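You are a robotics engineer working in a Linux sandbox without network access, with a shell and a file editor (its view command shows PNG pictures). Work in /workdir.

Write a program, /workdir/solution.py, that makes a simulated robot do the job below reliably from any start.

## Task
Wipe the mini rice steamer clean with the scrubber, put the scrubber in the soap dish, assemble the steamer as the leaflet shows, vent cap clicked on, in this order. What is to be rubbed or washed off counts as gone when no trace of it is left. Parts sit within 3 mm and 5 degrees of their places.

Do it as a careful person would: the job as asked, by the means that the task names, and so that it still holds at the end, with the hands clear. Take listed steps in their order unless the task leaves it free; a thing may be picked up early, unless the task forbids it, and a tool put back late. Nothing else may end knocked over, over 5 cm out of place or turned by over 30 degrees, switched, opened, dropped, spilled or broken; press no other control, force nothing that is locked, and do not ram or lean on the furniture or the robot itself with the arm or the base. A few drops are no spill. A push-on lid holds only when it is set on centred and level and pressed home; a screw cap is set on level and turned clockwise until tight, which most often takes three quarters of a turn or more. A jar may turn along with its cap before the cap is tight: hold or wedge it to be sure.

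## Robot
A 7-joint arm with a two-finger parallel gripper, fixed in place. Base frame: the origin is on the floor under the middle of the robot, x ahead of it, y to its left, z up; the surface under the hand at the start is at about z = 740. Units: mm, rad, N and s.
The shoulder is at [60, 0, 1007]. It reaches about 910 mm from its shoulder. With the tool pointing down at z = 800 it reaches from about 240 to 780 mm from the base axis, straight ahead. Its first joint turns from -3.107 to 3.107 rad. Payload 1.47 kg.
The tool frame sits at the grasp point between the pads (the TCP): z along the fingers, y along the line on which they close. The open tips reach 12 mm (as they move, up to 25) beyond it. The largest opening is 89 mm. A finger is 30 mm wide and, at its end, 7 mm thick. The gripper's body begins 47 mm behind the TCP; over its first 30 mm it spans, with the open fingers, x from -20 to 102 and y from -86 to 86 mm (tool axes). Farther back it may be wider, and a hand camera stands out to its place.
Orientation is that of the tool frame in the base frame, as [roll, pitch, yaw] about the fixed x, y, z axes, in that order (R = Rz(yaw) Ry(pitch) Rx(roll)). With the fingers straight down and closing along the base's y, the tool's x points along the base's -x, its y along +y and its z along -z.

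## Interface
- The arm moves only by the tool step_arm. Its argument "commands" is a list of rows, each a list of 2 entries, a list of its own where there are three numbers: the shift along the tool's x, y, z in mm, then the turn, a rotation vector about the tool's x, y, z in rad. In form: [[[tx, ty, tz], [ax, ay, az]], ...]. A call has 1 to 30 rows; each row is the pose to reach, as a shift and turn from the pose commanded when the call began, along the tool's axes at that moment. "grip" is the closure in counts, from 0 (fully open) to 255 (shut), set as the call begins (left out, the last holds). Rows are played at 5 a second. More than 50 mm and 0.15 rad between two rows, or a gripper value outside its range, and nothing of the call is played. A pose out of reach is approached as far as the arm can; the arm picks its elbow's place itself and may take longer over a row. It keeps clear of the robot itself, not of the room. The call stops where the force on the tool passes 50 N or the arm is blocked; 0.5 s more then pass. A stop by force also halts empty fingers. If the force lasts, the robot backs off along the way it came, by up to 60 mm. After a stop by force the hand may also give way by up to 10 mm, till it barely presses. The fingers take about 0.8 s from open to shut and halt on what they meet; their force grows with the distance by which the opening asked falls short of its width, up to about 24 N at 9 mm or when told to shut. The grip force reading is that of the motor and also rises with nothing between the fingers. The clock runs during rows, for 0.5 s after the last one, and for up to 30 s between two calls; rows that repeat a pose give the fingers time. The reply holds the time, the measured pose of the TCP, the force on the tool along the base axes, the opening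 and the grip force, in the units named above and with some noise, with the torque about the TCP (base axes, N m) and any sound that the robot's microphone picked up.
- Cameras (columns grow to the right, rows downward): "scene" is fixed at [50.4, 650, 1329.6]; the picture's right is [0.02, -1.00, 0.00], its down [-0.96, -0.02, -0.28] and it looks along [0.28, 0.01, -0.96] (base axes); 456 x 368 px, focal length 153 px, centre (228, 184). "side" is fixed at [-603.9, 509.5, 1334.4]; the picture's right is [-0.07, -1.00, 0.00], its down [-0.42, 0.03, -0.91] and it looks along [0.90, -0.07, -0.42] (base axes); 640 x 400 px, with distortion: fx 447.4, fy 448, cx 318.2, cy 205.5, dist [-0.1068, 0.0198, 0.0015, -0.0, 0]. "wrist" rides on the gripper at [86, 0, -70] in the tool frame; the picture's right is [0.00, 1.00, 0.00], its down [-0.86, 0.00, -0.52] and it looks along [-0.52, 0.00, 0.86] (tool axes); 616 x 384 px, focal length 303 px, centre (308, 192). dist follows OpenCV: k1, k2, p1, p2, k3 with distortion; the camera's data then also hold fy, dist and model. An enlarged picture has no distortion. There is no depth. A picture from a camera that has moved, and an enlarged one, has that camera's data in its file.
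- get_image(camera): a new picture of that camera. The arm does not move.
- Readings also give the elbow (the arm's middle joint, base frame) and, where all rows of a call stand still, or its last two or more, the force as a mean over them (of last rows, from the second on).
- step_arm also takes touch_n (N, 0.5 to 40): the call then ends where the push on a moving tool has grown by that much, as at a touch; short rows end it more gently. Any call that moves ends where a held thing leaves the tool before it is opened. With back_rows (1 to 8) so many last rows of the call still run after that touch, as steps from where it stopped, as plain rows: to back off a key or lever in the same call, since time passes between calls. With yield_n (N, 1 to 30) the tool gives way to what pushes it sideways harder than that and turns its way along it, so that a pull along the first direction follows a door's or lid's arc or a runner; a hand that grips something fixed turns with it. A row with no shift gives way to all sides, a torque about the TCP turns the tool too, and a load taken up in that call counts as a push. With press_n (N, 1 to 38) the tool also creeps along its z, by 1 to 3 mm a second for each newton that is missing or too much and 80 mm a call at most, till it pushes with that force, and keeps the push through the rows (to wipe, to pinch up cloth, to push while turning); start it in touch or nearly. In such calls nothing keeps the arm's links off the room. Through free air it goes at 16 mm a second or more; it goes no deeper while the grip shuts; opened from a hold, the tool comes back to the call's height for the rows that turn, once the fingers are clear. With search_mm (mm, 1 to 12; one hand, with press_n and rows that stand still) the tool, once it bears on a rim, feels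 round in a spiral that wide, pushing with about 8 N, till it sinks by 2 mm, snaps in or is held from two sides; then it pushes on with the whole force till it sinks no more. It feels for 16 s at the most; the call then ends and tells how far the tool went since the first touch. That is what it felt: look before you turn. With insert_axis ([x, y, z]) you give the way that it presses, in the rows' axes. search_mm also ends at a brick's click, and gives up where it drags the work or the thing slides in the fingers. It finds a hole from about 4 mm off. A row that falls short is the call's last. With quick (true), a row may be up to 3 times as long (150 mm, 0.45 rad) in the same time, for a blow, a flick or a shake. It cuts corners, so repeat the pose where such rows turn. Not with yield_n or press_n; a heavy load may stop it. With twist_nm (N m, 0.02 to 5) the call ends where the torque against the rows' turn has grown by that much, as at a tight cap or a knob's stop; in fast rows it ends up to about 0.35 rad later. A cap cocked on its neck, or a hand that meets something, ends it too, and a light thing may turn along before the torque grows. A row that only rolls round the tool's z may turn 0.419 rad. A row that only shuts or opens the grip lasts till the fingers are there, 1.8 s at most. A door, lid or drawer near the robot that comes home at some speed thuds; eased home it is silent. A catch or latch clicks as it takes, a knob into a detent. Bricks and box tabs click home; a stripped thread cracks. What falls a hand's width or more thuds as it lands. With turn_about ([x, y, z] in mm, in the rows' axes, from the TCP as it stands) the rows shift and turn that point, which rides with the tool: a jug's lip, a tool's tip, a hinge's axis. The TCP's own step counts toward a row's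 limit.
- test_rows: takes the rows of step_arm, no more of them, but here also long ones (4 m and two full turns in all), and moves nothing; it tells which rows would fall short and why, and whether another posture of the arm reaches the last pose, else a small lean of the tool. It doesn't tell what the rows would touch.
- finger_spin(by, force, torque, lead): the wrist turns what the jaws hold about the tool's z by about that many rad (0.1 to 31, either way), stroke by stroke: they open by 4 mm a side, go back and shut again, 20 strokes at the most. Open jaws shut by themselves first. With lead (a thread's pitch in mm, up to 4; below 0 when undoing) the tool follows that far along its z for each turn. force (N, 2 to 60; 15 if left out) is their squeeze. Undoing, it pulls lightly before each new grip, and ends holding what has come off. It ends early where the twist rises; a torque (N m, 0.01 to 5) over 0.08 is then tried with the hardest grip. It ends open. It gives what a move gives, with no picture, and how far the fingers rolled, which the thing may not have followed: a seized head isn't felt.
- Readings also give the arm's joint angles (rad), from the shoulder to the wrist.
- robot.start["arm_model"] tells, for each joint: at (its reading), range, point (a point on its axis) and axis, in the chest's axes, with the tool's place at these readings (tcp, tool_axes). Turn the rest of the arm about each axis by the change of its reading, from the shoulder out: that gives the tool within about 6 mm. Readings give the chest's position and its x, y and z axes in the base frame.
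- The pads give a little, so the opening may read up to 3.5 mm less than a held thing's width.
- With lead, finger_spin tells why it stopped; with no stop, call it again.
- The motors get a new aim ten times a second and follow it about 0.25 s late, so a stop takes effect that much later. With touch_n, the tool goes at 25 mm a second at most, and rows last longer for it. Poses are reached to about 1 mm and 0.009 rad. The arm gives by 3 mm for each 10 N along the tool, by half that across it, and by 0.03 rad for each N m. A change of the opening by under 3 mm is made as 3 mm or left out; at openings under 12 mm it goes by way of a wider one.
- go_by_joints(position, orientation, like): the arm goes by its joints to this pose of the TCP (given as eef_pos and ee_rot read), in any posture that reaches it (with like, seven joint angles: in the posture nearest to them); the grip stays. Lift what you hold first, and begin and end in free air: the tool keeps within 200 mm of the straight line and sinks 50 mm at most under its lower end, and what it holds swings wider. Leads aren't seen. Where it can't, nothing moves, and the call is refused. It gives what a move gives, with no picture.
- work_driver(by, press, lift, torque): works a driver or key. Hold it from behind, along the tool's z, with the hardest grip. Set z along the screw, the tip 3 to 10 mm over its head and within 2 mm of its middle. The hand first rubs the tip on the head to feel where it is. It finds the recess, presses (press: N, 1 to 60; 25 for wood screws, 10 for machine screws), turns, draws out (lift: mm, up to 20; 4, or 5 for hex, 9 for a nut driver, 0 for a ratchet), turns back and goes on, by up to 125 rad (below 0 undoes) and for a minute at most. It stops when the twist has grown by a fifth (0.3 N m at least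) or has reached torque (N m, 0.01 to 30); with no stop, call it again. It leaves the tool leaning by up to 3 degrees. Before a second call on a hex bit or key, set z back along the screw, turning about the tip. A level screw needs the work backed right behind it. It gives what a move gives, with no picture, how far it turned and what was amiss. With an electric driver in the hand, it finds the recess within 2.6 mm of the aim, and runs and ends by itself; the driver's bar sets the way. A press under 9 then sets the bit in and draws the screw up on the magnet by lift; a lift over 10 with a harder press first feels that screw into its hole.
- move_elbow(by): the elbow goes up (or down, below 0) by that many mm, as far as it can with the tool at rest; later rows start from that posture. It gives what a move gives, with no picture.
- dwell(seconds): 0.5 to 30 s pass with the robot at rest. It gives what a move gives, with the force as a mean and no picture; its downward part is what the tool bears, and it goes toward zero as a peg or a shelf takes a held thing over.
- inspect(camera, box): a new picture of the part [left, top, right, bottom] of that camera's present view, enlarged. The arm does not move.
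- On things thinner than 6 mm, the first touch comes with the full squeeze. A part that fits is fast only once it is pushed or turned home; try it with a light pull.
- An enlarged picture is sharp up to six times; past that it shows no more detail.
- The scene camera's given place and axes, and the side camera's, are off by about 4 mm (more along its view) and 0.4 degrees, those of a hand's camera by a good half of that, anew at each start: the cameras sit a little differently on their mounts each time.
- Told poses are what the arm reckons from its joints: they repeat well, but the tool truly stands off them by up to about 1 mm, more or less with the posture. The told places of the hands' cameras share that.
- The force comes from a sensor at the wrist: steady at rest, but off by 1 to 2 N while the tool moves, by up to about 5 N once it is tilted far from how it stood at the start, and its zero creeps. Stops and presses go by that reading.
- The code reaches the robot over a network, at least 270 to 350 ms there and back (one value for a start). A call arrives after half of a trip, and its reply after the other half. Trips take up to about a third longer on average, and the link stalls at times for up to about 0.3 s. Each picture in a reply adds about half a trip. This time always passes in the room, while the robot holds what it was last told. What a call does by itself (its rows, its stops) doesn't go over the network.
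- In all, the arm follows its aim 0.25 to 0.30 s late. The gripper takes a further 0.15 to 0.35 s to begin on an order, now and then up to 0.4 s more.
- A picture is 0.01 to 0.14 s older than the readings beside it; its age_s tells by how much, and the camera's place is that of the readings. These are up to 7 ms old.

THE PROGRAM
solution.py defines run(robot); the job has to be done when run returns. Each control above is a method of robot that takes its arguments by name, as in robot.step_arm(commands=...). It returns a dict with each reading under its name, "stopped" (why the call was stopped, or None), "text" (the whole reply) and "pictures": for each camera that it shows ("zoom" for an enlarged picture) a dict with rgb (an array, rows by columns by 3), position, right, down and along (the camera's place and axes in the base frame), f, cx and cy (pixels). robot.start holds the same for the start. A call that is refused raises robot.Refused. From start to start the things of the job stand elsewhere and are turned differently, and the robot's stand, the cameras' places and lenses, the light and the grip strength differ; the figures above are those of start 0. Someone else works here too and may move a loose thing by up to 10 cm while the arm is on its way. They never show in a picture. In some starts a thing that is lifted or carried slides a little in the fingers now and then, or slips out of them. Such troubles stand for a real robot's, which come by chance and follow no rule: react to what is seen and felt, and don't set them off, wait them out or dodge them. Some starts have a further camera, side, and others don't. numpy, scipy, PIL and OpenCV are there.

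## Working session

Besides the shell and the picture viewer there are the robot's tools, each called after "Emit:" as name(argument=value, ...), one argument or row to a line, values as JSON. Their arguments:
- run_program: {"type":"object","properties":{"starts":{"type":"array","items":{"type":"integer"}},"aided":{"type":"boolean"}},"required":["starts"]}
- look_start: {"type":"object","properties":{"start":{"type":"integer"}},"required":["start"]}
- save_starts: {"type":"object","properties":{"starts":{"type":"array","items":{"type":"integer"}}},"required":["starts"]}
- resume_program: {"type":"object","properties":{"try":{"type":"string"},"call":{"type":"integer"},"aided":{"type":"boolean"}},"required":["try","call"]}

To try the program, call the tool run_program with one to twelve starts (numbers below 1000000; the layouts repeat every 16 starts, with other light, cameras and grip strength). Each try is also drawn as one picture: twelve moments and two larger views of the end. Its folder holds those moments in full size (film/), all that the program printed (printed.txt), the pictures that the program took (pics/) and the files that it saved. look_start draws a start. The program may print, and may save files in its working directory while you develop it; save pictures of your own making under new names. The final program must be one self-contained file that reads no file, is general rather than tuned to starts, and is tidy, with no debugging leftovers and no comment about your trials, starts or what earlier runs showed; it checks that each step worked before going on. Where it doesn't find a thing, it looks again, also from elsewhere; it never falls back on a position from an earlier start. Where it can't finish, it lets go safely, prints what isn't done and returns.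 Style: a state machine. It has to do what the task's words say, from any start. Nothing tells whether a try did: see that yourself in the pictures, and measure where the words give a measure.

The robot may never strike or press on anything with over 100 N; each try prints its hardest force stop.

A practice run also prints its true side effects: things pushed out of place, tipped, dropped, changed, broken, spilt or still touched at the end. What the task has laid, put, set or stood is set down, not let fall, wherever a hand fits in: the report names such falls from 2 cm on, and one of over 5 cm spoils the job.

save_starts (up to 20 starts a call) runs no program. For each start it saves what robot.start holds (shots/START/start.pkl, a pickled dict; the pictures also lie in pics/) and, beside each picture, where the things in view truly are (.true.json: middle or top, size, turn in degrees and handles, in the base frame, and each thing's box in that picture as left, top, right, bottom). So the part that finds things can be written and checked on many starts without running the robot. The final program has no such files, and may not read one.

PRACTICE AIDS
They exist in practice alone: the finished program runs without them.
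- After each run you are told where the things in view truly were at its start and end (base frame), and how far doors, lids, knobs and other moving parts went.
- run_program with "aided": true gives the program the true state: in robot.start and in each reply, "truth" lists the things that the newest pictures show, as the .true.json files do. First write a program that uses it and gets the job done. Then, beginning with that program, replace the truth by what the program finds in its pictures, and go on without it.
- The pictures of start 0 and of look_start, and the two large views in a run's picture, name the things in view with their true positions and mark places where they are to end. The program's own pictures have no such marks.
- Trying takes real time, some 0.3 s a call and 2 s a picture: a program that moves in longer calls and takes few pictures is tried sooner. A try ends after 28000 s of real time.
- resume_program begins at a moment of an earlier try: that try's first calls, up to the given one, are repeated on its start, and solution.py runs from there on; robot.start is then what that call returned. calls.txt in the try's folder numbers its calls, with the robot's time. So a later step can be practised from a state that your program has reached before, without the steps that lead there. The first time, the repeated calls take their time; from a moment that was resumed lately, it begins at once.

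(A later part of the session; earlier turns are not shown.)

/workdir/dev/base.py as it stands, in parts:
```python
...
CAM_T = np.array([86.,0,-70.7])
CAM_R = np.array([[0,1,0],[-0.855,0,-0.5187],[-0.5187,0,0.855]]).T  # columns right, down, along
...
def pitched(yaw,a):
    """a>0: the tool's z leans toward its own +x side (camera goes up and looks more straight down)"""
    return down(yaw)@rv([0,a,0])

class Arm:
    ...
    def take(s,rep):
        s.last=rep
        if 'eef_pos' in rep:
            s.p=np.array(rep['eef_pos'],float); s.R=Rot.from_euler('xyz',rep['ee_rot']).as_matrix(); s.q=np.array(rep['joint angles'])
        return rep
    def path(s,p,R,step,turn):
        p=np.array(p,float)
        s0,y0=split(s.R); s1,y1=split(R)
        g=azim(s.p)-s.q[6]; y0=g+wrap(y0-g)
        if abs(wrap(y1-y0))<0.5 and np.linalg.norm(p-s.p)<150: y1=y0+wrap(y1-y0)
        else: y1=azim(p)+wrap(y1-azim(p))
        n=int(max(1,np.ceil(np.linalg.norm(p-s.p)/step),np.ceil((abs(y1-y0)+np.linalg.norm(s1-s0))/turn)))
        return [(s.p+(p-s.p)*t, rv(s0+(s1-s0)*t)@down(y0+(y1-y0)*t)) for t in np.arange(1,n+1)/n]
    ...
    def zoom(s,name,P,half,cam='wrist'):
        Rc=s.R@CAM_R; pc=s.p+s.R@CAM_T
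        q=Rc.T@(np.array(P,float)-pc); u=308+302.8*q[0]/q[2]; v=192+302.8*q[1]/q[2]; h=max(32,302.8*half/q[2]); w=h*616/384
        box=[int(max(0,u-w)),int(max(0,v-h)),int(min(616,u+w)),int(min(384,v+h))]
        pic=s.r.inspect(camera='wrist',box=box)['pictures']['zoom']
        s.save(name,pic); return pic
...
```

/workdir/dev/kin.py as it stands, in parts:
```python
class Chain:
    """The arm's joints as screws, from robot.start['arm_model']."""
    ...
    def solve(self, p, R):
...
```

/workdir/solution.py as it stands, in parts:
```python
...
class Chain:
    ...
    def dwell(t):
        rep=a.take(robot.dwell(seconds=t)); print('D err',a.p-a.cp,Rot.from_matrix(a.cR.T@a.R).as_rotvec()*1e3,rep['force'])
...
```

```bash
mkdir -p /workdir/src; cd /workdir/src; cat > 10_geometry.py <<'EOF'
import enum

import cv2
import numpy as np
from scipy.spatial import ConvexHull
from scipy.spatial.transform import Rotation

# ---------------------------------------------------------------------------------------
# Geometry. Lengths are in mm, angles in rad, and a pose is a 4 x 4 matrix.
# ---------------------------------------------------------------------------------------

PI = np.pi
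UP = np.array([0.0, 0.0, 1.0])


def wrap(angle):
    return (angle + PI) % (2 * PI) - PI


def unit(v):
    return v / np.maximum(np.linalg.norm(v, axis=-1, keepdims=True), 1e-9)


def heading(v):
    return np.arctan2(v[1], v[0])


def level(angle):
    """The level unit vector with that heading."""
    return np.array([np.cos(angle), np.sin(angle), 0.0])


def pose(position=(0, 0, 0), turn=(0, 0, 0)):
    T = np.eye(4)
    T[:3, :3] = Rotation.from_rotvec(turn).as_matrix()
    T[:3, 3] = position
    return T


def upright(position, yaw=0.0):
    return pose(position, UP * yaw)


def inverse(T):
    out = np.eye(4)
    out[:3, :3] = T[:3, :3].T
    out[:3, 3] = -T[:3, :3].T @ T[:3, 3]
    return out


def apply(T, points):
    return np.asarray(points, float) @ T[:3, :3].T + T[:3, 3]


def turn_of(T):
    return Rotation.from_matrix(T[:3, :3]).as_rotvec()


def shifted(T, by):
    return pose(by) @ T


def raised(T, by):
    return shifted(T, UP * by)


def yaw_of(T):
    return heading(T[:3, 0])


def tilt_of(T):
    return np.arccos(np.clip(T[2, 2], -1, 1))


def swing(a, b):
    """The shortest turn that takes the unit vector a to b."""
    axis = np.cross(a, b)
    return unit(axis) * np.arctan2(np.linalg.norm(axis), a @ b)


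def tool_pose(position, yaw, lean=(0, 0, 0)):
    """Fingers down and the camera's side toward yaw, then turned by the level vector lean."""
    return pose(position, lean) @ pose(turn=UP * yaw) @ pose(turn=(PI, 0, 0))


def lean_and_yaw(tool):
    lean = swing(-UP, tool[:3, 2])
    return lean, yaw_of(pose(turn=-lean) @ tool)


def lean_toward(direction, angle):
    """The lean that points the fingers toward that heading by that angle."""
    return np.cross(level(direction), UP) * angle


EOF
cat > 20_shapes.py <<'EOF'
# ---------------------------------------------------------------------------------------
# The shapes of the things. Each has its origin in the middle of its foot, z up.
# ---------------------------------------------------------------------------------------

def circle(radius, z, at=(0, 0)):
    angles = np.linspace(0, 2 * PI, 72 if radius > 30 else 36, endpoint=False)
    return np.c_[at[0] + radius * np.cos(angles), at[1] + radius * np.sin(angles),
                 np.full(len(angles), z)]


def lathe(*profile, at=(0, 0)):
    return np.vstack([circle(radius, z, at) for radius, z in profile])


def rectangle(x0, x1, y0, y1, z):
    return np.array([[x0, y0, z], [x1, y0, z], [x1, y1, z], [x0, y1, z]], float)


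def block(x0, x1, y0, y1, z0, z1):
    return np.vstack([rectangle(x0, x1, y0, y1, z0), rectangle(x0, x1, y0, y1, z1)])


def rounded(half_x, half_y, radius, z):
    points = circle(radius, z)
    points[:, :2] += np.sign(np.roll(points, -1, 0) + points)[:, :2] * [half_x - radius,
                                                                        half_y - radius]
    return points


def slab(half_outline, z0, z1):
    """A flat piece that is symmetric about the x axis."""
    return np.array([[x, side * y, z] for x, y in half_outline for side in (1, -1)
                     for z in (z0, z1)], float)


def ball(centre, radius):
    rings = [(radius * np.cos(a), radius * np.sin(a)) for a in np.radians(range(-75, 90, 15))]
    return lathe(*rings)[::2] + centre


class Solid:
    """A convex body. It hides what lies behind it, and its outline may show as an edge."""

    def __init__(self, points, outlined=True):
        hull = ConvexHull(points)
        self.points = points[hull.vertices]
        self.planes = np.unique(hull.equations.round(5), axis=0)
        self.outlined = outlined

    def hides(self, points, eye, margin):
        """Which points cannot be seen from eye, with the body grown by margin."""
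        a = points @ self.planes[:, :3].T + self.planes[:, 3] - margin
        b = self.planes[:, :3] @ eye + self.planes[:, 3] - margin
        t = a / np.where(np.abs(a - b) < 1e-9, 1e-9, a - b)
        enter = np.where(a > b, t, 0).max(axis=1)
        leave = np.where(a < b, t, 1).min(axis=1)
        return np.maximum(enter, 0) < np.minimum(leave, 1)

    def holds(self, points, margin):
        return (points @ self.planes[:, :3].T + self.planes[:, 3]).max(axis=1) < margin


class Rim:
    """A sharp closed edge. With a window, it shows only through that other loop.
    bright is 1 or -1 where its inner side is the brighter or the darker one."""

    def __init__(self, points, bright=0, window=None):
        self.points, self.bright, self.window = points, bright, window


class Shape:
    """symmetry: how often it repeats in a turn (0: round). spots: points of its colour.
    shade: how much a change of brightness counts beside one of colour, at its edges."""

    def __init__(self, name, colour, spots, solids, rims=(), symmetry=0, shade=0.5):
        self.name, self.colour, self.spots = name, colour, np.array(spots, float)
        self.solids, self.rims, self.symmetry, self.shade = solids, rims, symmetry, shade
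        self.points = np.vstack([part.points for part in (*solids, *rims)])
        self.radius = np.hypot(self.points[:, 0], self.points[:, 1]).max()
        self.height = self.points[:, 2].max()
        self.size = max(self.radius, self.height / 2)
        self.middle = UP * self.height / 2


def wall(inner, outer, z0, z1):
    """A ring wall, made of convex pieces that only hide."""
    points = [circle(r, z)[::6] for r in (inner / np.cos(PI / 12), outer) for z in (z0, z1)]
    return [Solid(np.vstack([p[[i - 1, i]] for p in points]), False) for i in range(12)]


DECK_Z, PLATE_Z = 120.8, 45.2
WELL_RADIUS, PLATE_RADIUS = 69.6, 55.8

STEAMER = Shape(
    'steamer', 'cream', circle(79, DECK_Z)[::6],
    [Solid(lathe((80, 6), (91.3, 30), (91.3, DECK_Z - 1)), False),
     Solid(block(89, 124.5, -29.7, 29.7, 55.5, 79)),
     Solid(block(-118.7, -89, -19.7, 19.7, 53, 55.6)),
     Solid(block(-18.5, -13, 93.3, 106.1, 124, 137.1), False),
     Solid(block(13, 18.5, 93.3, 106.1, 124, 137.1), False),
     Solid(np.vstack([block(-18.5, -13, 93.3, 106.1, 105, 137.1),
                      block(13, 18.5, 93.3, 106.1, 105, 125.9)])[[0, 3, 4, 7, 9, 10, 13, 14]]
           * [1, 1, 0] + np.outer([105, 105, 125.9, 125.9] * 2, UP)),
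     Solid(block(-30, 30, -97, -85, 25, 85), False)],
    [Rim(circle(WELL_RADIUS, DECK_Z), -1), Rim(circle(91.6, 125.8)),
     Rim(rectangle(-18.5, -16, 93.3, 106.1, 142.3), 1),
     Rim(rectangle(16, 18.5, 93.3, 106.1, 142.3), 1)],
    symmetry=1, shade=0.8)

SCRUBBER = Shape(
    'scrubber', 'green', [(0, 0, 130), (0, 0, 110), (0, 0, 100)],
    [Solid(lathe((8.5, 87), (13, 94), (13, 125), (9, 130))),
     Solid(lathe((8.5, 28), (8.5, 88))),
     Solid(lathe((22.6, 0), (23, 13), (23, 19), (8.5, 30)))], shade=0.25)

DISH = Shape(
    'soap dish', 'yellow', [(x, y, 4) for x in (-30, 0, 30) for y in (-15, 15)],
    [Solid(np.vstack([rounded(55, 33, 14, 0), rounded(58, 35.7, 16, 14)]))],
    symmetry=2, shade=0.2)

POT = Shape(
    'pot', 'dark', circle(30, 3)[::4],
    [Solid(lathe((58, 0), (67, 9), (67, 84)), False),
     Solid(lathe((73.4, 84.3), (73.4, 87)))],
    [Rim(circle(64.7, 87), -1)], shade=0.8)

BASKET = Shape(
    'basket', 'white', circle(66.5, 35)[::6],
    [Solid(lathe((72.6, 32.5), (72.6, 35))), Solid(lathe((50, 0), (62, 32)), False)],
    [Rim(circle(60.3, 35), -1), Rim(circle(7.8, 35), 1)], shade=0.8)

RING = Shape(
    'sealing ring', 'orange', circle(80, 16)[::6],
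    wall(76.5, 84, 1, 15),
    [Rim(circle(75.2, 14), window=circle(75.3, 2)), Rim(circle(75.2, 2), window=circle(75.3, 14))],
    shade=0.2)
RING.solids.append(Solid(lathe((83, 0), (85, 2), (85, 14), (83, 16))))

LID = Shape(
    'lid', 'cream', circle(72, 26)[::6],
    [Solid(lathe((92, 5), (92, 14), (89, 20), (82, 24), (70, 27), (40, 30.5), (5, 31.5))),
     Solid(block(-11, 11, 88, 105.5, 6, 14)),
     Solid(np.vstack([ball((x, -9, 56.5), 6.5) for x in (-24, 24)]
                     + [ball((x, -9, 49), 6.5) for x in (-31, 31)]
                     + [circle(6.5, 31, (x, -9)) for x in (-33.5, 33.5)]), False),
     Solid(lathe((14.3, 28), (14.3, 39.2), at=(0, 42)), False)],
    [Rim(circle(11.4, 39.5, (0, 42)), -1), Rim(circle(14.3, 39.5, (0, 42)), 1)],
    symmetry=1, shade=0.7)

VALVE = Shape(
    'valve', 'red', [(0, 0, 21), (3, 0, 21), (-3, 0, 21)],
    [Solid(lathe((8.3, 0), (9.5, 1.2), (9.5, 19.8), (8.3, 21)))], shade=0.2)

CAP = Shape(
    'vent cap', 'grey', np.vstack([circle(16, 27)[::6], [(0, 0, 27)]]),
    [Solid(lathe((19, 0), (19, 27)))], [Rim(circle(19, 27))], shade=0.5)

CUP = Shape(
    'drip cup', 'teal', [(0, y, z) for y in (-12, 0, 12) for z in (15, 30)],
    [Solid(np.vstack([rounded(12.6, 26, 4, 0), rounded(12.6, 26, 4, 48)]))],
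    symmetry=2, shade=0.3)

HOLDER = Shape(
    'paddle holder', 'grey', [(x, y, 55) for x in (-10.2, 1.5) for y in (-20, 0, 20)],
    [Solid(block(-11.6, 2.9, -29.7, 29.7, 0, 55)),
     Solid(block(2.9, 10.9, 12.2, 14.9, 0, 55), False), Solid(block(8, 10.9, 5.2, 14.9, 0, 55)),
     Solid(block(2.9, 10.9, -14.9, -12.2, 0, 55), False), Solid(block(8, 10.9, -14.9, -5.2, 0, 55))],
    [Rim(rectangle(-8.8, 0.1, -26.9, 26.9, 55), -1), Rim(rectangle(-11.6, 2.9, -29.7, 29.7, 55), 1),
     Rim(rectangle(8, 10.9, 5.2, 14.9, 55), 1), Rim(rectangle(8, 10.9, -14.9, -5.2, 55), 1)],
    symmetry=1, shade=0.7)

PADDLE = Shape(
    'paddle', 'white', [(-65, 0, 9), (-45, 12, 9), (-45, -12, 9), (-25, 0, 9), (10, 0, 13),
                        (40, 0, 13), (65, 0, 13)],
    [Solid(slab([(-80, 14), (-78.5, 19), (-75, 22.5), (-70, 24), (-23, 24), (-17, 21.5),
                 (-6, 9.5)], 4.5, 8.5)),
     Solid(slab([(-7, 7.5), (71, 10), (76, 8.7), (79, 5.5), (80, 2)], 0.5, 12.5))],
    symmetry=1, shade=0.5)


EOF
cat > 30_vision.py <<'EOF'
# ---------------------------------------------------------------------------------------
# Seeing: a shape's edges are projected into a picture and drawn onto the edges there.
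# ---------------------------------------------------------------------------------------

# log(red / green), log(blue / green), the spread round them, the least and most brightness
COLOURS = {
    'green': (-0.60, -0.55, 0.30, 35, 256), 'yellow': (0.19, -1.10, 0.30, 70, 256),
    'orange': (0.66, -0.45, 0.22, 60, 256), 'red': (1.05, -0.03, 0.33, 60, 256),
    'teal': (-0.43, 0.21, 0.15, 45, 200), 'cream': (0.05, -0.17, 0.13, 135, 256),
    'white': (0.02, -0.07, 0.12, 110, 256), 'grey': (-0.02, 0.01, 0.15, 45, 215),
    'dark': (-0.01, -0.01, 0.22, 0, 125), 'blue': (-0.42, 0.48, 0.18, 45, 256),
    'wood': (0.20, -0.42, 0.13, 60, 235)}


def likeness(rgb, colour):
    """From 0 to 1: how well each pixel matches the named colour."""
    red, blue, spread, dimmest, brightest = COLOURS[colour]
    log = np.log(rgb + 5)
    away = np.hypot(log[..., 0] - log[..., 1] - red, log[..., 2] - log[..., 1] - blue) / spread
    value = rgb.max(axis=-1)
    return np.clip(2.2 - 1.7 * away, 0, 1) * (value >= dimmest) * (value <= brightest)


class View:
    """A picture, its camera's pose, and the (shape, pose) pairs known to be in the way."""

    def __init__(self, picture, camera, screens=()):
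        self.rgb = cv2.GaussianBlur(picture['rgb'].astype(np.float32), (0, 0), 0.8)
        self.camera, self.screens = camera, list(screens)
        self.focal = picture['f']
        self.centre = np.array([picture['cx'], picture['cy']]) - 0.5

    def project(self, points):
        local = apply(inverse(self.camera), points)
        depth = np.maximum(local[..., 2], 1.0)
        return local[..., :2] / depth[..., None] * self.focal + self.centre, depth

    def on_plane(self, pixels, z):
        rays = np.c_[(np.atleast_2d(pixels) - self.centre) / self.focal,
                     np.ones(len(np.atleast_2d(pixels)))] @ self.camera[:3, :3].T
        eye = self.camera[:3, 3]
        return eye + rays * ((z - eye[2]) / np.minimum(rays[:, 2:], -1e-3))

    def shows(self, points, margin=1.5):
        pixels, depth = self.project(points)
        seen = (depth > 25) & (pixels > 3).all(1) & (pixels < np.array(self.rgb.shape[1::-1]) - 4).all(1)
        for shape, where in self.screens:
            local = inverse(where)
            for solid in shape.solids:
                seen &= ~solid.hides(apply(local, points), apply(local, self.camera[:3, 3]), margin)
        return seen

    def sample(self, pixels, image=None):
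        pixels = pixels.astype(np.float32)
        return cv2.remap(self.rgb if image is None else image, pixels[..., 0], pixels[..., 1],
                         cv2.INTER_LINEAR, borderMode=cv2.BORDER_REPLICATE)


def channels(rgb, shade):
    """Brightness, red against green and blue against both."""
    return rgb @ np.array([[shade / 3, 0.7, -0.35], [shade / 3, -0.7, -0.35],
                           [shade / 3, 0, 0.7]], np.float32)


def along_loop(loop, spacing):
    """Evenly spaced points on a closed line, and its direction at each."""
    steps = np.roll(loop, -1, 0) - loop
    lengths = np.linalg.norm(steps, axis=1)
    ends = np.cumsum(lengths)
    count = max(16, int(ends[-1] / spacing))
    at = (np.arange(count) + 0.5) * ends[-1] / count
    i = np.searchsorted(ends, at)
    directions = unit(steps[i])
    return loop[i] + directions * (at - ends[i] + lengths[i])[:, None], directions


def inside(polygon, pixels):
    polygon = polygon.astype(np.float32)
    return np.array([cv2.pointPolygonTest(polygon, (float(u), float(v)), False) >= 0
                     for u, v in pixels])


def edges(shape, where, view, spacing=None):
    """The shape's edge points that the view should show, their directions and their signs."""
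    spacing = spacing or shape.size / 18
    eye = apply(inverse(where), view.camera[:3, 3])
    parts = []
    for solid in shape.solids:
        pixels, depth = view.project(apply(where, solid.points))
        if solid.outlined and depth.min() > 5:
            order = cv2.convexHull(pixels.astype(np.float32), returnPoints=False)[:, 0]
            parts.append((*along_loop(solid.points[order], spacing), 0, None))
    parts += [(*along_loop(rim.points, spacing), rim.bright, rim.window) for rim in shape.rims]
    found = [np.zeros((0, 7))]
    for points, directions, bright, window in parts:
        if window is None:
            seen = np.ones(len(points), bool)
            for solid in shape.solids:
                seen &= ~solid.hides(points, eye, -0.35)
        else:
            seen = inside(view.project(apply(where, window))[0],
                          view.project(apply(where, points))[0])
        found.append(np.c_[points, directions, np.full(len(points), bright)][seen])
    found = np.vstack(found)
    found = found[view.shows(apply(where, found[:, :3]))]
    return found[:, :3], found[:, 3:6], found[:, 6]


def normals_in(view, where, points, directions):
    """The pixels of edge points, their depths, and the normals that point out of a rim."""
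    pixels, depth = view.project(apply(where, points))
    tangents = unit(view.project(apply(where, points + 0.1 * directions))[0] - pixels)
    return pixels, depth, tangents[:, ::-1] * [-1, 1]


def match(shape, where, view, reach):
    """Finds the picture's edge within reach of each of the shape's edge points.
    Gives the points, the pixels found, the normals, and which were found at all."""
    points, directions, bright = edges(shape, where, view)
    if len(points) < 8:
        return np.zeros((0, 3)), np.zeros((0, 2)), np.zeros((0, 2)), np.zeros(0, bool)
    pixels, depth, normals = normals_in(view, where, points, directions)
    span = max(2.5, reach * view.focal / np.median(depth))
    offsets = np.arange(-np.ceil(span) - 1.5, np.ceil(span) + 1.6, 0.5)
    across = pixels[:, None] + normals[:, None] * offsets[:, None]
    aside = normals[:, None, ::-1] * [1, -1]
    profile = channels(sum(view.sample(across + k * aside) for k in (-1.5, 0, 1.5)) / 3, shape.shade)
    slope = (profile[:, 4:] - profile[:, :-4]) / 2
    strength = np.linalg.norm(slope, axis=2) * (slope[..., 0] * bright[:, None] <= 0)
    before, here, after = strength[:, :-2], strength[:, 1:-1], strength[:, 2:]
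    offsets = offsets[3:-3]
    worth = np.sqrt(here) * ((here > before) & (here >= after) & (here > 2.0)) \
        * np.exp(-0.7 * (offsets / span) ** 2)
    pick = (np.arange(len(points)), worth.argmax(axis=1))
    a, b, c = before[pick], here[pick], after[pick]
    offset = offsets[pick[1]] + 0.25 * (a - c) / np.minimum(a - 2 * b + c, -1e-6)
    found = worth[pick] > 0
    return points, pixels + normals * np.where(found, offset, 0)[:, None], normals, found


class Fit:
    """A pose with the share of the edge points that agree with it, and their number."""

    def __init__(self, where, share, count):
        self.pose, self.share, self.count = where, share, count

    def good(self, share=0.6):
        return self.share >= share and self.count >= 25


def misses(view, where, points, targets, normals):
    """How far each point lies from its edge, in mm at the point."""
    pixels, depth = view.project(apply(where, points))
    return ((pixels - targets) * normals).sum(1) * depth / view.focal


def adjust(residuals, spread, start, scale):
    """Robust least squares for parameters that are expected within spread of zero."""
    x, free = start.copy(), np.flatnonzero(spread)
    for _ in range(4):
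        r = residuals(x)
        J = np.stack([(residuals(x + 1e-3 * spread * (np.arange(len(x)) == i)) - r) / 1e-3
                      for i in free], axis=1)
        weights = min(1, 60 / max(len(r), 1)) / (scale ** 2 * (1 + (r / scale) ** 2) ** 2)
        x[free] -= spread[free] * np.linalg.solve(
            (J.T * weights) @ J + np.eye(len(free)), (J.T * weights) @ r + x[free] / spread[free])
    return x


def fit(shape, guess, views, spread, reach, pivot=None):
    """Refines a pose. spread: how far it may shift along and turn about the pivot's axes."""
    pivot = upright(guess[:3, 3]) if pivot is None else pivot
    rest, spread = inverse(pivot) @ guess, np.array(spread, float)

    def placed(x):
        return pivot @ pose(x[:3], x[3:]) @ rest

    x = np.zeros(6)
    for within in [r for r in (reach, reach, reach / 2, reach / 4) if r > 1.2] + [1.2, 0.8]:
        matches = [match(shape, placed(x), view, within) for view in views]

        def residuals(y):
            return np.concatenate([misses(view, placed(y), p[ok], q[ok], n[ok])
                                   for view, (p, q, n, ok) in zip(views, matches)])

        x = adjust(residuals, spread, x, max(0.35, within / 2.5))
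    count = sum(len(m[0]) for m in matches)
    grain = max(np.linalg.norm(view.camera[:3, 3] - placed(x)[:3, 3]) / view.focal for view in views)
    return Fit(placed(x), (np.abs(residuals(x)) < 0.4 + 0.7 * grain).sum() / max(count, 1), count)


def scan(shape, guess, view, reach, yaws):
    """The best of the poses that lie within reach of a guess and are turned by one of yaws."""
    pixel = view.project(apply(guess, shape.middle))[1] / view.focal
    step = max(reach / 10, pixel, 1.0)
    image = cv2.GaussianBlur(channels(view.rgb, shape.shade), (0, 0), 0.6 * step / pixel)
    slopes = [cv2.Sobel(image, cv2.CV_32F, *axis) * (step / pixel / 8) for axis in ((1, 0), (0, 1))]
    grid = np.arange(-reach, reach + step / 2, step)
    shifts = np.stack(np.meshgrid(grid, grid, [0.0]), axis=-1).reshape(-1, 3)
    best, best_score = guess, -1
    for yaw in yaws:
        where = shifted(pose(turn=UP * yaw) @ shifted(guess, -guess[:3, 3]), guess[:3, 3])
        points, directions, _ = edges(shape, where, view, shape.size / 9)
        if len(points) < 8:
            continue
        normals = normals_in(view, where, points, directions)[2].astype(np.float32)
        pixels = view.project(apply(where, points) + shifts[:, None])[0]
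        du, dv = (view.sample(pixels, s) for s in slopes)
        nu, nv = normals[:, :1], normals[:, 1:]
        across = np.linalg.norm(du * nu + dv * nv, axis=2)
        along = np.linalg.norm(du * nv - dv * nu, axis=2)
        scores = np.tanh(np.maximum(across - along, 0) / 14).mean(axis=1)
        if scores.max() > best_score:
            best, best_score = shifted(where, shifts[scores.argmax()]), scores.max()
    return best


def colour_share(shape, where, view):
    spots = apply(where, shape.spots)
    spots = spots[view.shows(spots, 0)]
    if not len(spots):
        return 0.0
    return likeness(view.sample(view.project(spots)[0][None]), shape.colour).mean()


EOF
cd ../dev; cat > vt.py <<'EOF'
import glob,pickle,os,time,sys
for f in sorted(glob.glob('/workdir/src/[123]*.py')): exec(compile(open(f).read(),f,'exec'))
np.set_printoptions(precision=2,suppress=True,linewidth=180)
X0=pose((85.7,0,-70.7),(0,-np.arcsin(.517),0))@pose(turn=(0,0,PI/2))
X1=X0@pose([0.99,-0.88,1.4],np.array([2.59,-3.85,-4.5])*1e-3)
def load(f,X=X1):
    d=pickle.load(open(f,'rb')); T=np.eye(4); T[:3,:3]=d['R']; T[:3,3]=d['p']
    v=View(d,T@X); v.raw=d['rgb']; v.name=os.path.basename(f)[:-4]; v.tool=T; return v
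def overlay(v,items,txt=''):
    im=v.raw[...,::-1].copy()
    for shape,where in items:
        p,q,n,ok=match(shape,where,v,0.8)
        if len(p):
            r=np.abs(misses(v,where,p,q,n))
            for u,o,e in zip(v.project(apply(where,p))[0],ok,r):
                cv2.circle(im,tuple(np.round(u*16).astype(int)),20,(0,255,0) if o and e<.5 else (255,0,255),-1,cv2.LINE_AA,4)
    cv2.putText(im,getattr(v,'name','')+' '+txt,(3,14),0,.5,(0,255,255),1)
    c=np.zeros((384,616,3),np.uint8); c[:im.shape[0],:im.shape[1]]=im[:384,:616]; return c
def sheet(ims,out='/workdir/v/a.png',cols=3,sc=1):
    ims=list(ims)
    while len(ims)%cols: ims.append(ims[0]*0)
    M=np.vstack([np.hstack(ims[i:i+cols]) for i in range(0,len(ims),cols)])
    cv2.imwrite(out,M if sc==1 else cv2.resize(M,None,fx=sc,fy=sc,interpolation=cv2.INTER_AREA))
EOF
cat > m6.py <<'EOF'
exec(open('vt.py').read())
D='/workdir/runs/004_start1/'
rad=np.radians
jobs=[(STEAMER,(469.4,68.5,740),-90,['st_top','st_rail_a','st_pocket_a','st_rim']),(LID,(502.5,394.5,744),23,['lid_top','lid_a']),(SCRUBBER,(549,252,744),0,['scrub_a']),(POT,(322,321,744),0,['pot_top','pot_a']),(VALVE,(368,457,744),0,['valve_a']),
(HOLDER,(289,461,744),-20,['holder_top','holder_a']),(BASKET,(331,-294,744),0,['basket_a','basket_top']),(RING,(511,-198,744),0,['ring_top','ring_a']),(PADDLE,(511,-338,744),0,['paddle_top','paddle_a']),(CAP,(373,-174,744),0,['cap_a']),(CUP,(286,-38,740),-147,['cup_top','cup_a']),(DISH,(277,95,740),52,['dish'])]
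ims=[]
for sh,c,yaw,names in jobs:
    vs=[load(D+n+'.pkl') for n in names]; t=time.time()
    f=fit(sh,upright(c,rad(yaw)),vs,[5,5,2,0,0,.1 if sh.symmetry else 0],4)
    print(sh.name,f.pose[:3,3],np.degrees(yaw_of(f.pose)).round(1),round(f.share,2),f.count,'col %.2f'%colour_share(sh,f.pose,vs[0]),'t %.2f'%(time.time()-t))
    ims+=[overlay(v,[(sh,f.pose)]) for v in vs]
sheet(ims[:12]); sheet(ims[12:],'/workdir/v/b.png')
EOF
python3 m6.py
```

```text
steamer [469.22  68.36 740.61] -90.1 0.92 461 col 1.00 t 0.07
lid [502.41 394.83 743.18] 23.1 0.88 248 col 1.00 t 0.03
scrubber [550.67 252.51 741.82] 0.0 0.68 119 col 1.00 t 0.01
pot [321.45 321.75 743.12] 0.0 1.0 425 col 1.00 t 0.02
valve [367.43 452.31 739.3 ] 0.0 1.0 173 col 0.46 t 0.01
paddle holder [289.47 462.16 744.42] -20.1 0.93 815 col 1.00 t 0.05
basket [ 331.18 -294.18  743.56] 0.0 1.0 431 col 1.00 t 0.02
sealing ring [ 511.57 -197.55  745.01] 0.0 0.66 397 col 0.13 t 0.03
paddle [ 512.31 -337.22  741.72] 0.0 0.75 174 col 1.00 t 0.02
vent cap [ 371.39 -172.54  742.33] 0.0 0.95 276 col 1.00 t 0.01
drip cup [286.72 -36.79 739.64] -147.5 0.56 254 col 0.84 t 0.02
soap dish [275.64  94.63 733.7 ] 52.6 0.79 90 col 1.00 t 0.01
```

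View /workdir/v/a.png

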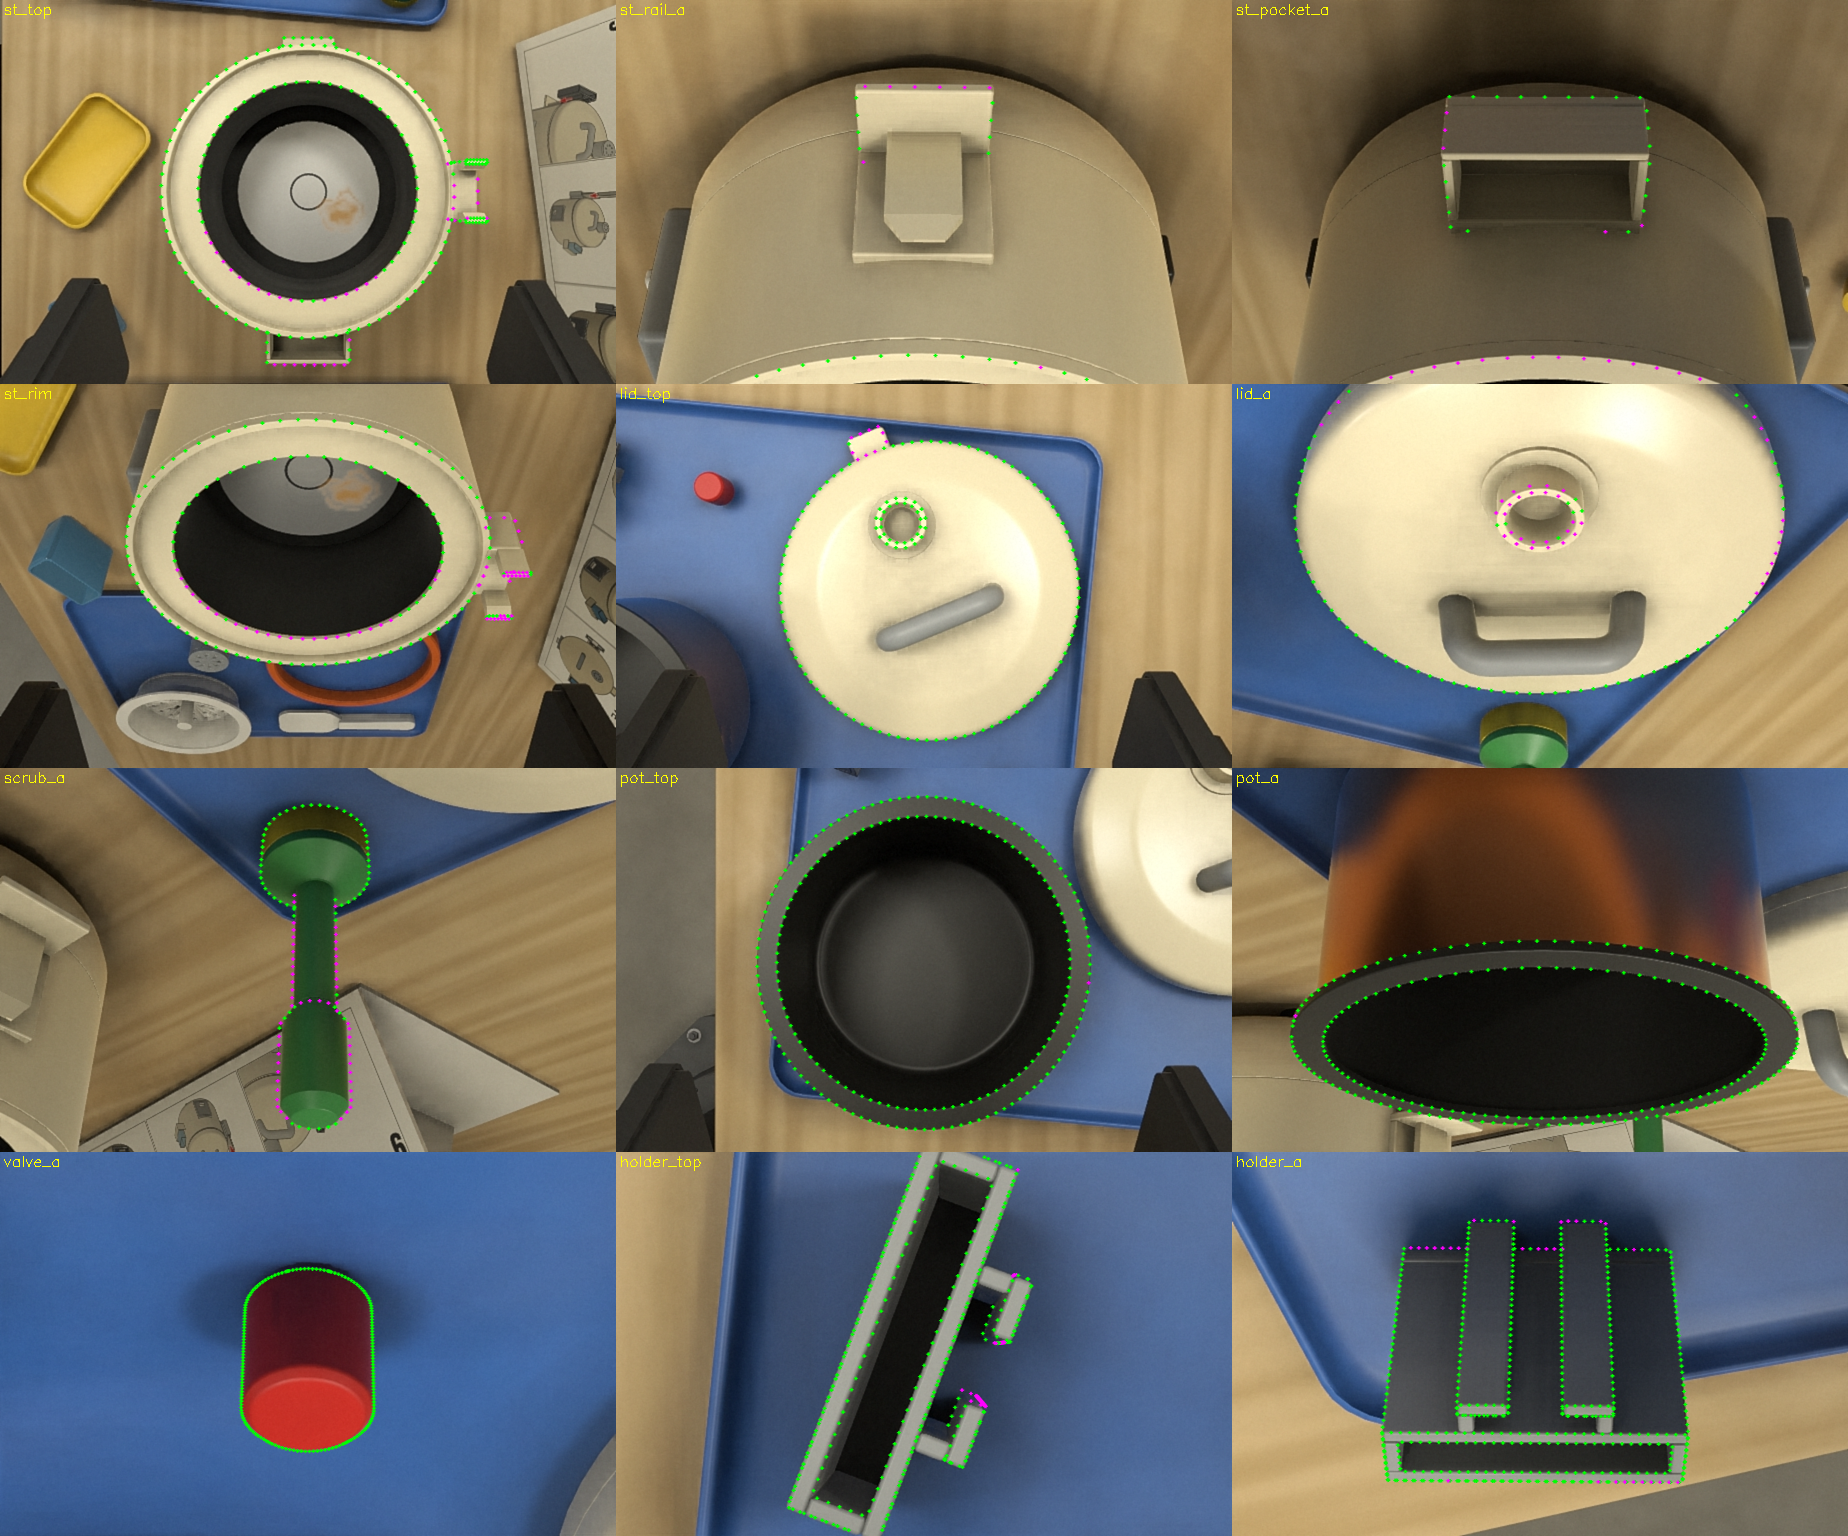

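```bash
cd /workdir; cat > dev/e3.py <<'EOF'
def run(robot):
    a=Arm(robot); ch=Chain(robot.start)
    def joints(p,R,q):
        a.take(robot.go_by_joints(position=list(map(float,p)),orientation=Rot.from_matrix(R).as_euler('xyz').tolist(),like=q.tolist()))
        a.take(robot.dwell(seconds=0.5))
    def S(name,C,half,views,zmin=935):
        for k,(az,th) in enumerate(views):
            R=pitched(rad(az),rad(31.24-th)); al=(R@CAM_R)[:,2]
            p=np.array(C)-200*al-R@CAM_T
            if p[2]<zmin: p=p+al*(zmin-p[2])/al[2]
            q=ch.solve(p,R)
            if q is None or q[3]<0.7 or q[3]>3.0 or abs(q[6])>3 or q[5]<0.1 or np.hypot(p[0]-60,p[1])<250 or (p-250*R[:,2])[1]<-400: print('skip',name,az,th); continue
            try: joints(p,R,q)
            except robot.Refused as e: print(name,e); continue
            a.zoom(f'{name}_{k}',C,half)
    S('steamer',[470,68,850],130,[(90,0),(-90,0),(0,31),(150,31),(-150,31),(90,35),(-90,35)],zmin=1000)
    S('rail',[470,172,820],40,[(90,0),(90,45),(140,40),(50,35)],zmin=960)
    S('pocket',[470,-40,815],40,[(-90,0),(-90,45),(-140,40),(-50,35)],zmin=960)
    S('fork',[570,68,875],30,[(-90,0),(90,40),(160,40)],zmin=1000)
    S('scrubber',[549,252,810],75,[(100,45),(150,40),(-120,45)],zmin=970)
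    S('lid',[502,395,770],110,[(110,0),(113,40),(170,50),(-130,45),(-70,31)],zmin=950)
    S('socket',[486,433,780],25,[(110,0),(113,35),(-130,45),(-70,31)],zmin=940)
    S('valve',[368,457,754],20,[(100,0),(100,40),(-100,45),(-30,31)])
    S('holder',[289,461,775],42,[(100,0),(-20,35),(160,40),(70,31),(-100,40)])
    S('pot',[322,321,800],90,[(100,0),(120,45),(-20,35)],zmin=950)
    S('cup',[286,-38,764],42,[(-20,25),(-90,31),(90,31),(-50,45)])
    S('dish',[277,95,745],60,[(0,25),(90,31),(-60,35)],zmin=960)
    S('cap',[373,-174,757],27,[(0,25),(-100,35),(120,40)],zmin=945)
    S('basket',[331,-294,765],85,[(0,25),(90,31),(50,45)])
    S('ring',[511,-198,752],95,[(-100,0),(-120,35),(100,31),(0,31)],zmin=960)
    S('paddle',[511,-338,750],60,[(90,0),(90,40),(-130,31),(90,55)],zmin=945)
EOF
cat dev/base.py dev/kin.py dev/e3.py > solution.py
```

```text
(no output)
```

Emit:
run_program(
  starts=[1],
)

```text
start 1: the program ran to its end; ended at 313 s after 177 calls; force stops 0; side effects: none; picture: runs/006_start1/film.png
truly, at the start (base frame, mm): scrubber middle [549.0, 252.0, 809.0], turned 85.0 degrees; mini rice steamer middle [470.0, 65.0, 812.0], turned -90.0 degrees; wand dish top [277.0, 95.0, 744.0], turned 52.0 degrees; mini steamer pot middle [322.0, 321.0, 787.0], turned 85.0 degrees; steam basket middle [330.0, -294.0, 761.0], turned 90.0 degrees; sealing ring middle [511.0, -198.0, 752.0], turned 90.0 degrees; mini steamer lid middle [500.0, 401.0, 776.0], turned 23.0 degrees; steam valve middle [368.0, 457.0, 754.0], turned 85.0 degrees; drip cup middle [286.0, -38.0, 764.0], turned -147.0 degrees; paddle holder middle [289.0, 461.0, 771.0], turned -20.0 degrees; mini rice paddle middle [511.0, -338.0, 750.0], turned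 39.0 degrees; vent cap middle [373.0, -174.0, 757.0], turned 90.0 degrees
truly, at the end (base frame, mm): scrubber middle [549.0, 252.0, 809.0], turned 85.0 degrees; mini rice steamer middle [470.0, 65.0, 812.0], turned -90.0 degrees; wand dish top [277.0, 95.0, 744.0], turned 52.0 degrees; mini steamer pot middle [322.0, 321.0, 787.0], turned 85.0 degrees; steam basket middle [330.0, -294.0, 761.0], turned 90.0 degrees; sealing ring middle [511.0, -198.0, 752.0], turned 90.0 degrees; mini steamer lid middle [500.0, 401.0, 776.0], turned 23.0 degrees; steam valve middle [368.0, 457.0, 754.0], turned 85.0 degrees; drip cup middle [286.0, -38.0, 764.0], turned -147.0 degrees; paddle holder middle [289.0, 461.0, 771.0], turned -20.0 degrees; mini rice paddle middle [511.0, -338.0, 750.0], turned 39.0 degrees; vent cap middle [373.0, -174.0, 757.0], turned 90.0 degrees; dish tray middle [428.0, -239.0, 746.0], turned -90.0 degrees; leaflet middle [773.0, 1.0, 873.0], turned -83.0 degrees; soap dish middle [277.0, 95.0, 747.0], turned 52.0 degrees
skip socket -130 45
skip cup -90 31
skip cup 90 31
skip paddle 90 0
```

```bash
cd /workdir/dev; cat > m7.py <<'EOF'
exec(open('vt.py').read())
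from scipy.spatial import cKDTree
from scipy.optimize import least_squares
D='/workdir/runs/006_start1/'
rad=np.radians
def dims(build,p0,c,yaw,pats,sig=1.0,zs=0.2):
    vs=[load(f) for p in pats for f in sorted(glob.glob(D+p+'_*.pkl'))]
    keys=list(p0); x0=np.r_[[p0[k] for k in keys],0,0,0,0]; S=np.r_[[sig]*len(keys),5,5,zs,1 if yaw is not None else .001]
    def mk(x):
        class P: pass
        for k,v in zip(keys,x): setattr(P,k,v)
        return build(P),upright(np.array(c)+x[-4:-1],rad((yaw or 0)+x[-1]))
    x=x0.copy()
    for reach in (3,2,1.5,1,1):
        sh,w=mk(x); M=[]
        for v in vs:
            p,q,n,ok=match(sh,w,v,reach); M.append((q[ok],n[ok],v.project(apply(w,p[ok]))[1]/v.focal))
        def res(x):
            sh,w=mk(x); r=[]
            for v,(q,n,g) in zip(vs,M):
                if not len(q): continue
                p,d,_=edges(sh,w,v,sh.size/60); u,_,nn=normals_in(v,w,p,d)
                i=cKDTree(np.c_[u,nn*8]).query(np.c_[q,n*8])[1]
                r.append(((u[i]-q)*nn[i]).sum(1)*g)
            return np.concatenate(r)
        r=res(x); J=np.stack([(res(x+.1*(np.arange(len(x))==i))-res(x-.1*(np.arange(len(x))==i)))/.2 for i in range(len(x))],1)
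        J[np.abs(J).max(1)>3]=0
        d=np.zeros(len(x))
        for _ in range(8):
            e=r+J@d; s=max(.3,reach/4); wt=.15/(s*s*(1+(e/s)**2)**2)
            d=-np.linalg.solve((J.T*wt)@J+np.diag(1/S**2),(J.T*wt)@r+(x-x0)/S**2)
        x+=d
    sh,w=mk(x); print(pats,{k:round(float(v),2) for k,v in zip(keys,x)},w[:3,3],np.degrees(yaw_of(w)).round(1),'med %.2f in %.2f'%(np.median(np.abs(res(x))),(np.abs(res(x))<.4).mean()))
    return [overlay(v,[(sh,w)]) for v in vs]
def SH(sol,rims=(),shade=.5): return Shape('','',[],sol,rims,shade=shade)
Z=743.6; ims={}
todo=sys.argv[1:]
def job(n,*a,**k):
    if n in todo or not todo: ims[n]=dims(*a,**k)
job('valve',lambda P:SH([Solid(lathe((P.r-P.c0,0),(P.r,P.c0),(P.r,P.h-P.c1),(P.r-P.c1,P.h)))],shade=.2),dict(r=9.3,h=20.6,c0=1.2,c1=1.2),(367.5,457,Z),None,['valve'])
job('cap',lambda P:SH([Solid(lathe((P.r0,0),(P.r,P.h)))],[Rim(circle(P.r,P.h))]),dict(r=18.8,r0=18.8,h=26.8),(372.5,-173.5,Z),None,['cap'])
job('cup',lambda P:SH([Solid(np.vstack([rounded(P.a0,P.b0,P.r,0),rounded(P.a,P.b,P.r,P.h)]))],shade=.3),dict(a0=12.5,b0=25.5,a=12.8,b=26,r=4,h=48),(286.5,-37,739.8),-147.3,['cup'])
job('dish',lambda P:SH([Solid(np.vstack([rounded(P.a0,P.b0,P.r,0),rounded(P.a,P.b,P.r,P.h)]))],shade=.2),dict(a0=54,b0=34,a=56,b=35,r=15,h=14),(276,95,739.8),52.5,['dish'],sig=2)
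job('scrubber',lambda P:SH([Solid(lathe((P.s,P.k0),(P.k,P.k1),(P.k,P.k2),(P.t,P.h))),Solid(lathe((P.s,26),(P.s,P.k0+1))),Solid(lathe((P.r0,0),(P.r,13),(P.r,P.z),(P.s,P.z2)))],shade=.25),dict(s=8,k0=87,k=12.2,k1=94,k2=125,t=8.5,h=130,r0=22.6,r=23,z=19,z2=30),(549.5,252,Z),None,['scrubber'],sig=2)
job('pot',lambda P:SH([Solid(lathe((58,0),(67,9),(67,84)),False),Solid(lathe((P.r,P.h-P.t),(P.r,P.h)))],[Rim(circle(P.i,P.h),-1)],.8),dict(r=73.4,h=86.6,t=2.7,i=64.7),(321.5,321.7,Z),None,['pot'])
job('basket',lambda P:SH([Solid(lathe((P.r,P.h-P.t),(P.r,P.h))),Solid(lathe((50,0),(62,32)),False)],[Rim(circle(P.i,P.h),-1),Rim(circle(P.p,P.ph),1)],.8),dict(r=72.6,h=35,t=2.5,i=60.3,p=7.8,ph=35),(331.2,-294.2,Z),None,['basket'])
job('ring',lambda P:SH([Solid(lathe((P.r-P.c,0),(P.r,P.c),(P.r,P.h-P.c),(P.r-P.c,P.h)))],[Rim(circle(P.i,P.z1),window=circle(P.i+.1,P.z0)),Rim(circle(P.i,P.z0),window=circle(P.i+.1,P.z1)),Rim(circle(P.i2,P.h),window=circle(P.i+1,P.z1))][:2],.2),dict(r=85,c=2,h=16,i=75.2,z0=2,z1=14,i2=77),(511.5,-197.5,Z),None,['ring'],sig=2)
job('lid',lambda P:SH([Solid(lathe((P.r0,P.z0),(P.r,P.z1),(89,P.z2),(82,P.z3),(70,P.z4),(40,30.5),(5,31.5))),Solid(block(-P.tw,P.tw,88,P.tl,P.t0,P.t1)),Solid(lathe((P.so,28),(P.so,P.sh-.3),at=(0,P.sy)),False),
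  Solid(np.vstack([ball((x,P.hy,P.hz),P.hr) for x in(-P.hx,P.hx)]),False)],[Rim(circle(P.si,P.sh,(0,P.sy)),-1),Rim(circle(P.so,P.sh,(0,P.sy)),1)],.7),dict(r0=92,z0=5,r=92,z1=14,z2=20,z3=24,z4=27,tw=11,tl=105.5,t0=6,t1=14,so=14.3,si=11.4,sh=39.5,sy=42,hy=-9,hz=56.5,hr=6.5,hx=24),(502.4,394.8,Z),23,['lid','socket'],sig=2)
job('holder',lambda P:SH([Solid(block(-11.6,P.b,-P.w,P.w,0,P.h)),Solid(block(P.b,P.l1,12.2,P.c1,0,P.h),False),Solid(block(P.b,P.l1,-P.c1,-12.2,0,P.h),False),Solid(block(P.l0,P.l1,P.c0,P.c1,0,P.h)),Solid(block(P.l0,P.l1,-P.c1,-P.c0,0,P.h))],[Rim(rectangle(P.s0,P.s1,-P.sw,P.sw,P.h),-1),Rim(rectangle(-11.6,P.b,-P.w,P.w,P.h),1),Rim(rectangle(P.l0,P.l1,P.c0,P.c1,P.h),1),Rim(rectangle(P.l0,P.l1,-P.c1,-P.c0,P.h),1)],.7),dict(b=2.9,w=29.7,h=55,l0=8,l1=10.9,c0=5.2,c1=14.9,s0=-8.8,s1=.1,sw=26.9),(289.4,462.1,Z),-20,['holder'])
job('paddle',lambda P:SH([Solid(slab([(-80,P.a),(-78.5,P.b),(-75,P.c),(-70,P.d),(-23,P.e),(-17,P.f),(-6,P.g)],P.z0,P.z1)),Solid(slab([(P.x0,P.h0),(71,P.h1),(76,P.h2),(79,P.h3),(P.x1,2)],P.z2,P.z3))]),dict(a=14,b=19,c=22.5,d=24,e=24,f=21.5,g=9.5,z0=4.5,z1=8.5,x0=-7,h0=7.5,h1=10,h2=8.7,h3=5.5,x1=80,z2=.5,z3=12.5),(512,-338,Z),0,['paddle'],sig=2)
job('steamer',lambda P:SH([Solid(lathe((80,6),(90.5,30),(90.5,119.8)),False),Solid(block(89,P.px,-P.py,P.py,P.pz0,P.pz),False),Solid(block(P.sx,-89,-P.sy,P.sy,P.sz0,P.sz)),
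  Solid(np.vstack([block(P.f0,P.f1,-P.fy,P.fy,P.sz,P.fz),rectangle(P.t0,P.t1,-P.ty,P.ty,P.tz)]))],
  [Rim(circle(P.w,P.d),-1),Rim(circle(P.r,P.lz)),Rim(rectangle(-P.k1,-P.k0,P.y0,P.y1,P.kz),1),Rim(rectangle(P.k0,P.k1,P.y0,P.y1,P.kz),1),Rim(rectangle(P.ix0,P.ix1,-P.iy,P.iy,P.pz),-1),Rim(rectangle(80,P.px,-P.py,P.py,P.pz),1)],.8),
  dict(px=124.5,py=29.7,pz0=55.5,pz=79,sx=-118.7,sy=19.7,sz0=53,sz=55.6,f0=-102.7,f1=-99.1,fy=11.1,fz=88,t0=-101.7,t1=-100.3,ty=6.5,tz=96.4,w=69.6,d=120.8,r=91.6,lz=125.8,k0=16,k1=18.5,y0=93.3,y1=106.1,kz=142.3,ix0=94.3,ix1=121.8,iy=27),(469.4,68.5,740),-90,['steamer','rail','pocket','fork'],zs=.01)
pickle.dump(ims,open('/tmp/ims.pkl','wb'))
EOF
time python3 m7.py; python3 -c "
exec(open('vt.py').read()); I=pickle.load(open('/tmp/ims.pkl','rb'))
sheet(I['ring'][1:3]+I['paddle'][:3:2]+I['cup'][:1]+I['lid'][2:4]+I['lid'][6:7]+I['steamer'][8:9]+I['steamer'][7:8]+I['steamer'][11:12]+I['dish'][:1])"
```

```text
['valve'] {'r': 9.22, 'h': 20.58, 'c0': 1.43, 'c1': 1.29} [367.29 458.04 743.61] -0.0 med 0.04 in 1.00
['cap'] {'r': 18.91, 'r0': 18.88, 'h': 26.57} [ 373.4  -173.62  743.65] -0.0 med 0.10 in 0.86
['cup'] {'a0': 12.12, 'b0': 24.96, 'a': 12.83, 'b': 25.57, 'r': 4.31, 'h': 46.95} [286.09 -37.28 739.78] -147.3 med 0.07 in 0.93Traceback (most recent call last):
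  File "/workdir/dev/m7.py", line 43, in <module>
    job('dish',lambda P:SH([Solid(np.vstack([rounded(P.a0,P.b0,P.r,0),rounded(P.a,P.b,P.r,P.h)]))],shade=.2),dict(a0=54,b0=34,a=56,b=35,r=15,h=14),(276,95,739.8),52.5,['dish'],sig=2)
    ~~~^^^^^^^^^^^^^^^^^^^^^^^^^^^^^^^^^^^^^^^^^^^^^^^^^^^^^^^^^^^^^^^^^^^^^^^^^^^^^^^^^^^^^^^^^^^^^^^^^^^^^^^^^^^^^^^^^^^^^^^^^^^^^^^^^^^^^^^^^^^^^^^^^^^^^^^^^^^^^^^^^^^^^^^^^^^^^^^
  File "/workdir/dev/m7.py", line 39, in job
    if n in todo or not todo: ims[n]=dims(*a,**k)
                                     ~~~~^^^^^^^^
  File "/workdir/dev/m7.py", line 32, in dims
    x+=d
numpy._core._exceptions._UFuncOutputCastingError: Cannot cast ufunc 'add' output from dtype('float64') to dtype('int64') with casting rule 'same_kind'

real	0m1.486s
user	0m1.515s
sys	0m0.080s
Traceback (most recent call last):
  File "<string>", line 2, in <module>
    exec(open('vt.py').read()); I=pickle.load(open('/tmp/ims.pkl','rb'))
                                              ~~~~^^^^^^^^^^^^^^^^^^^^^
FileNotFoundError: [Errno 2] No such file or directory: '/tmp/ims.pkl'
```

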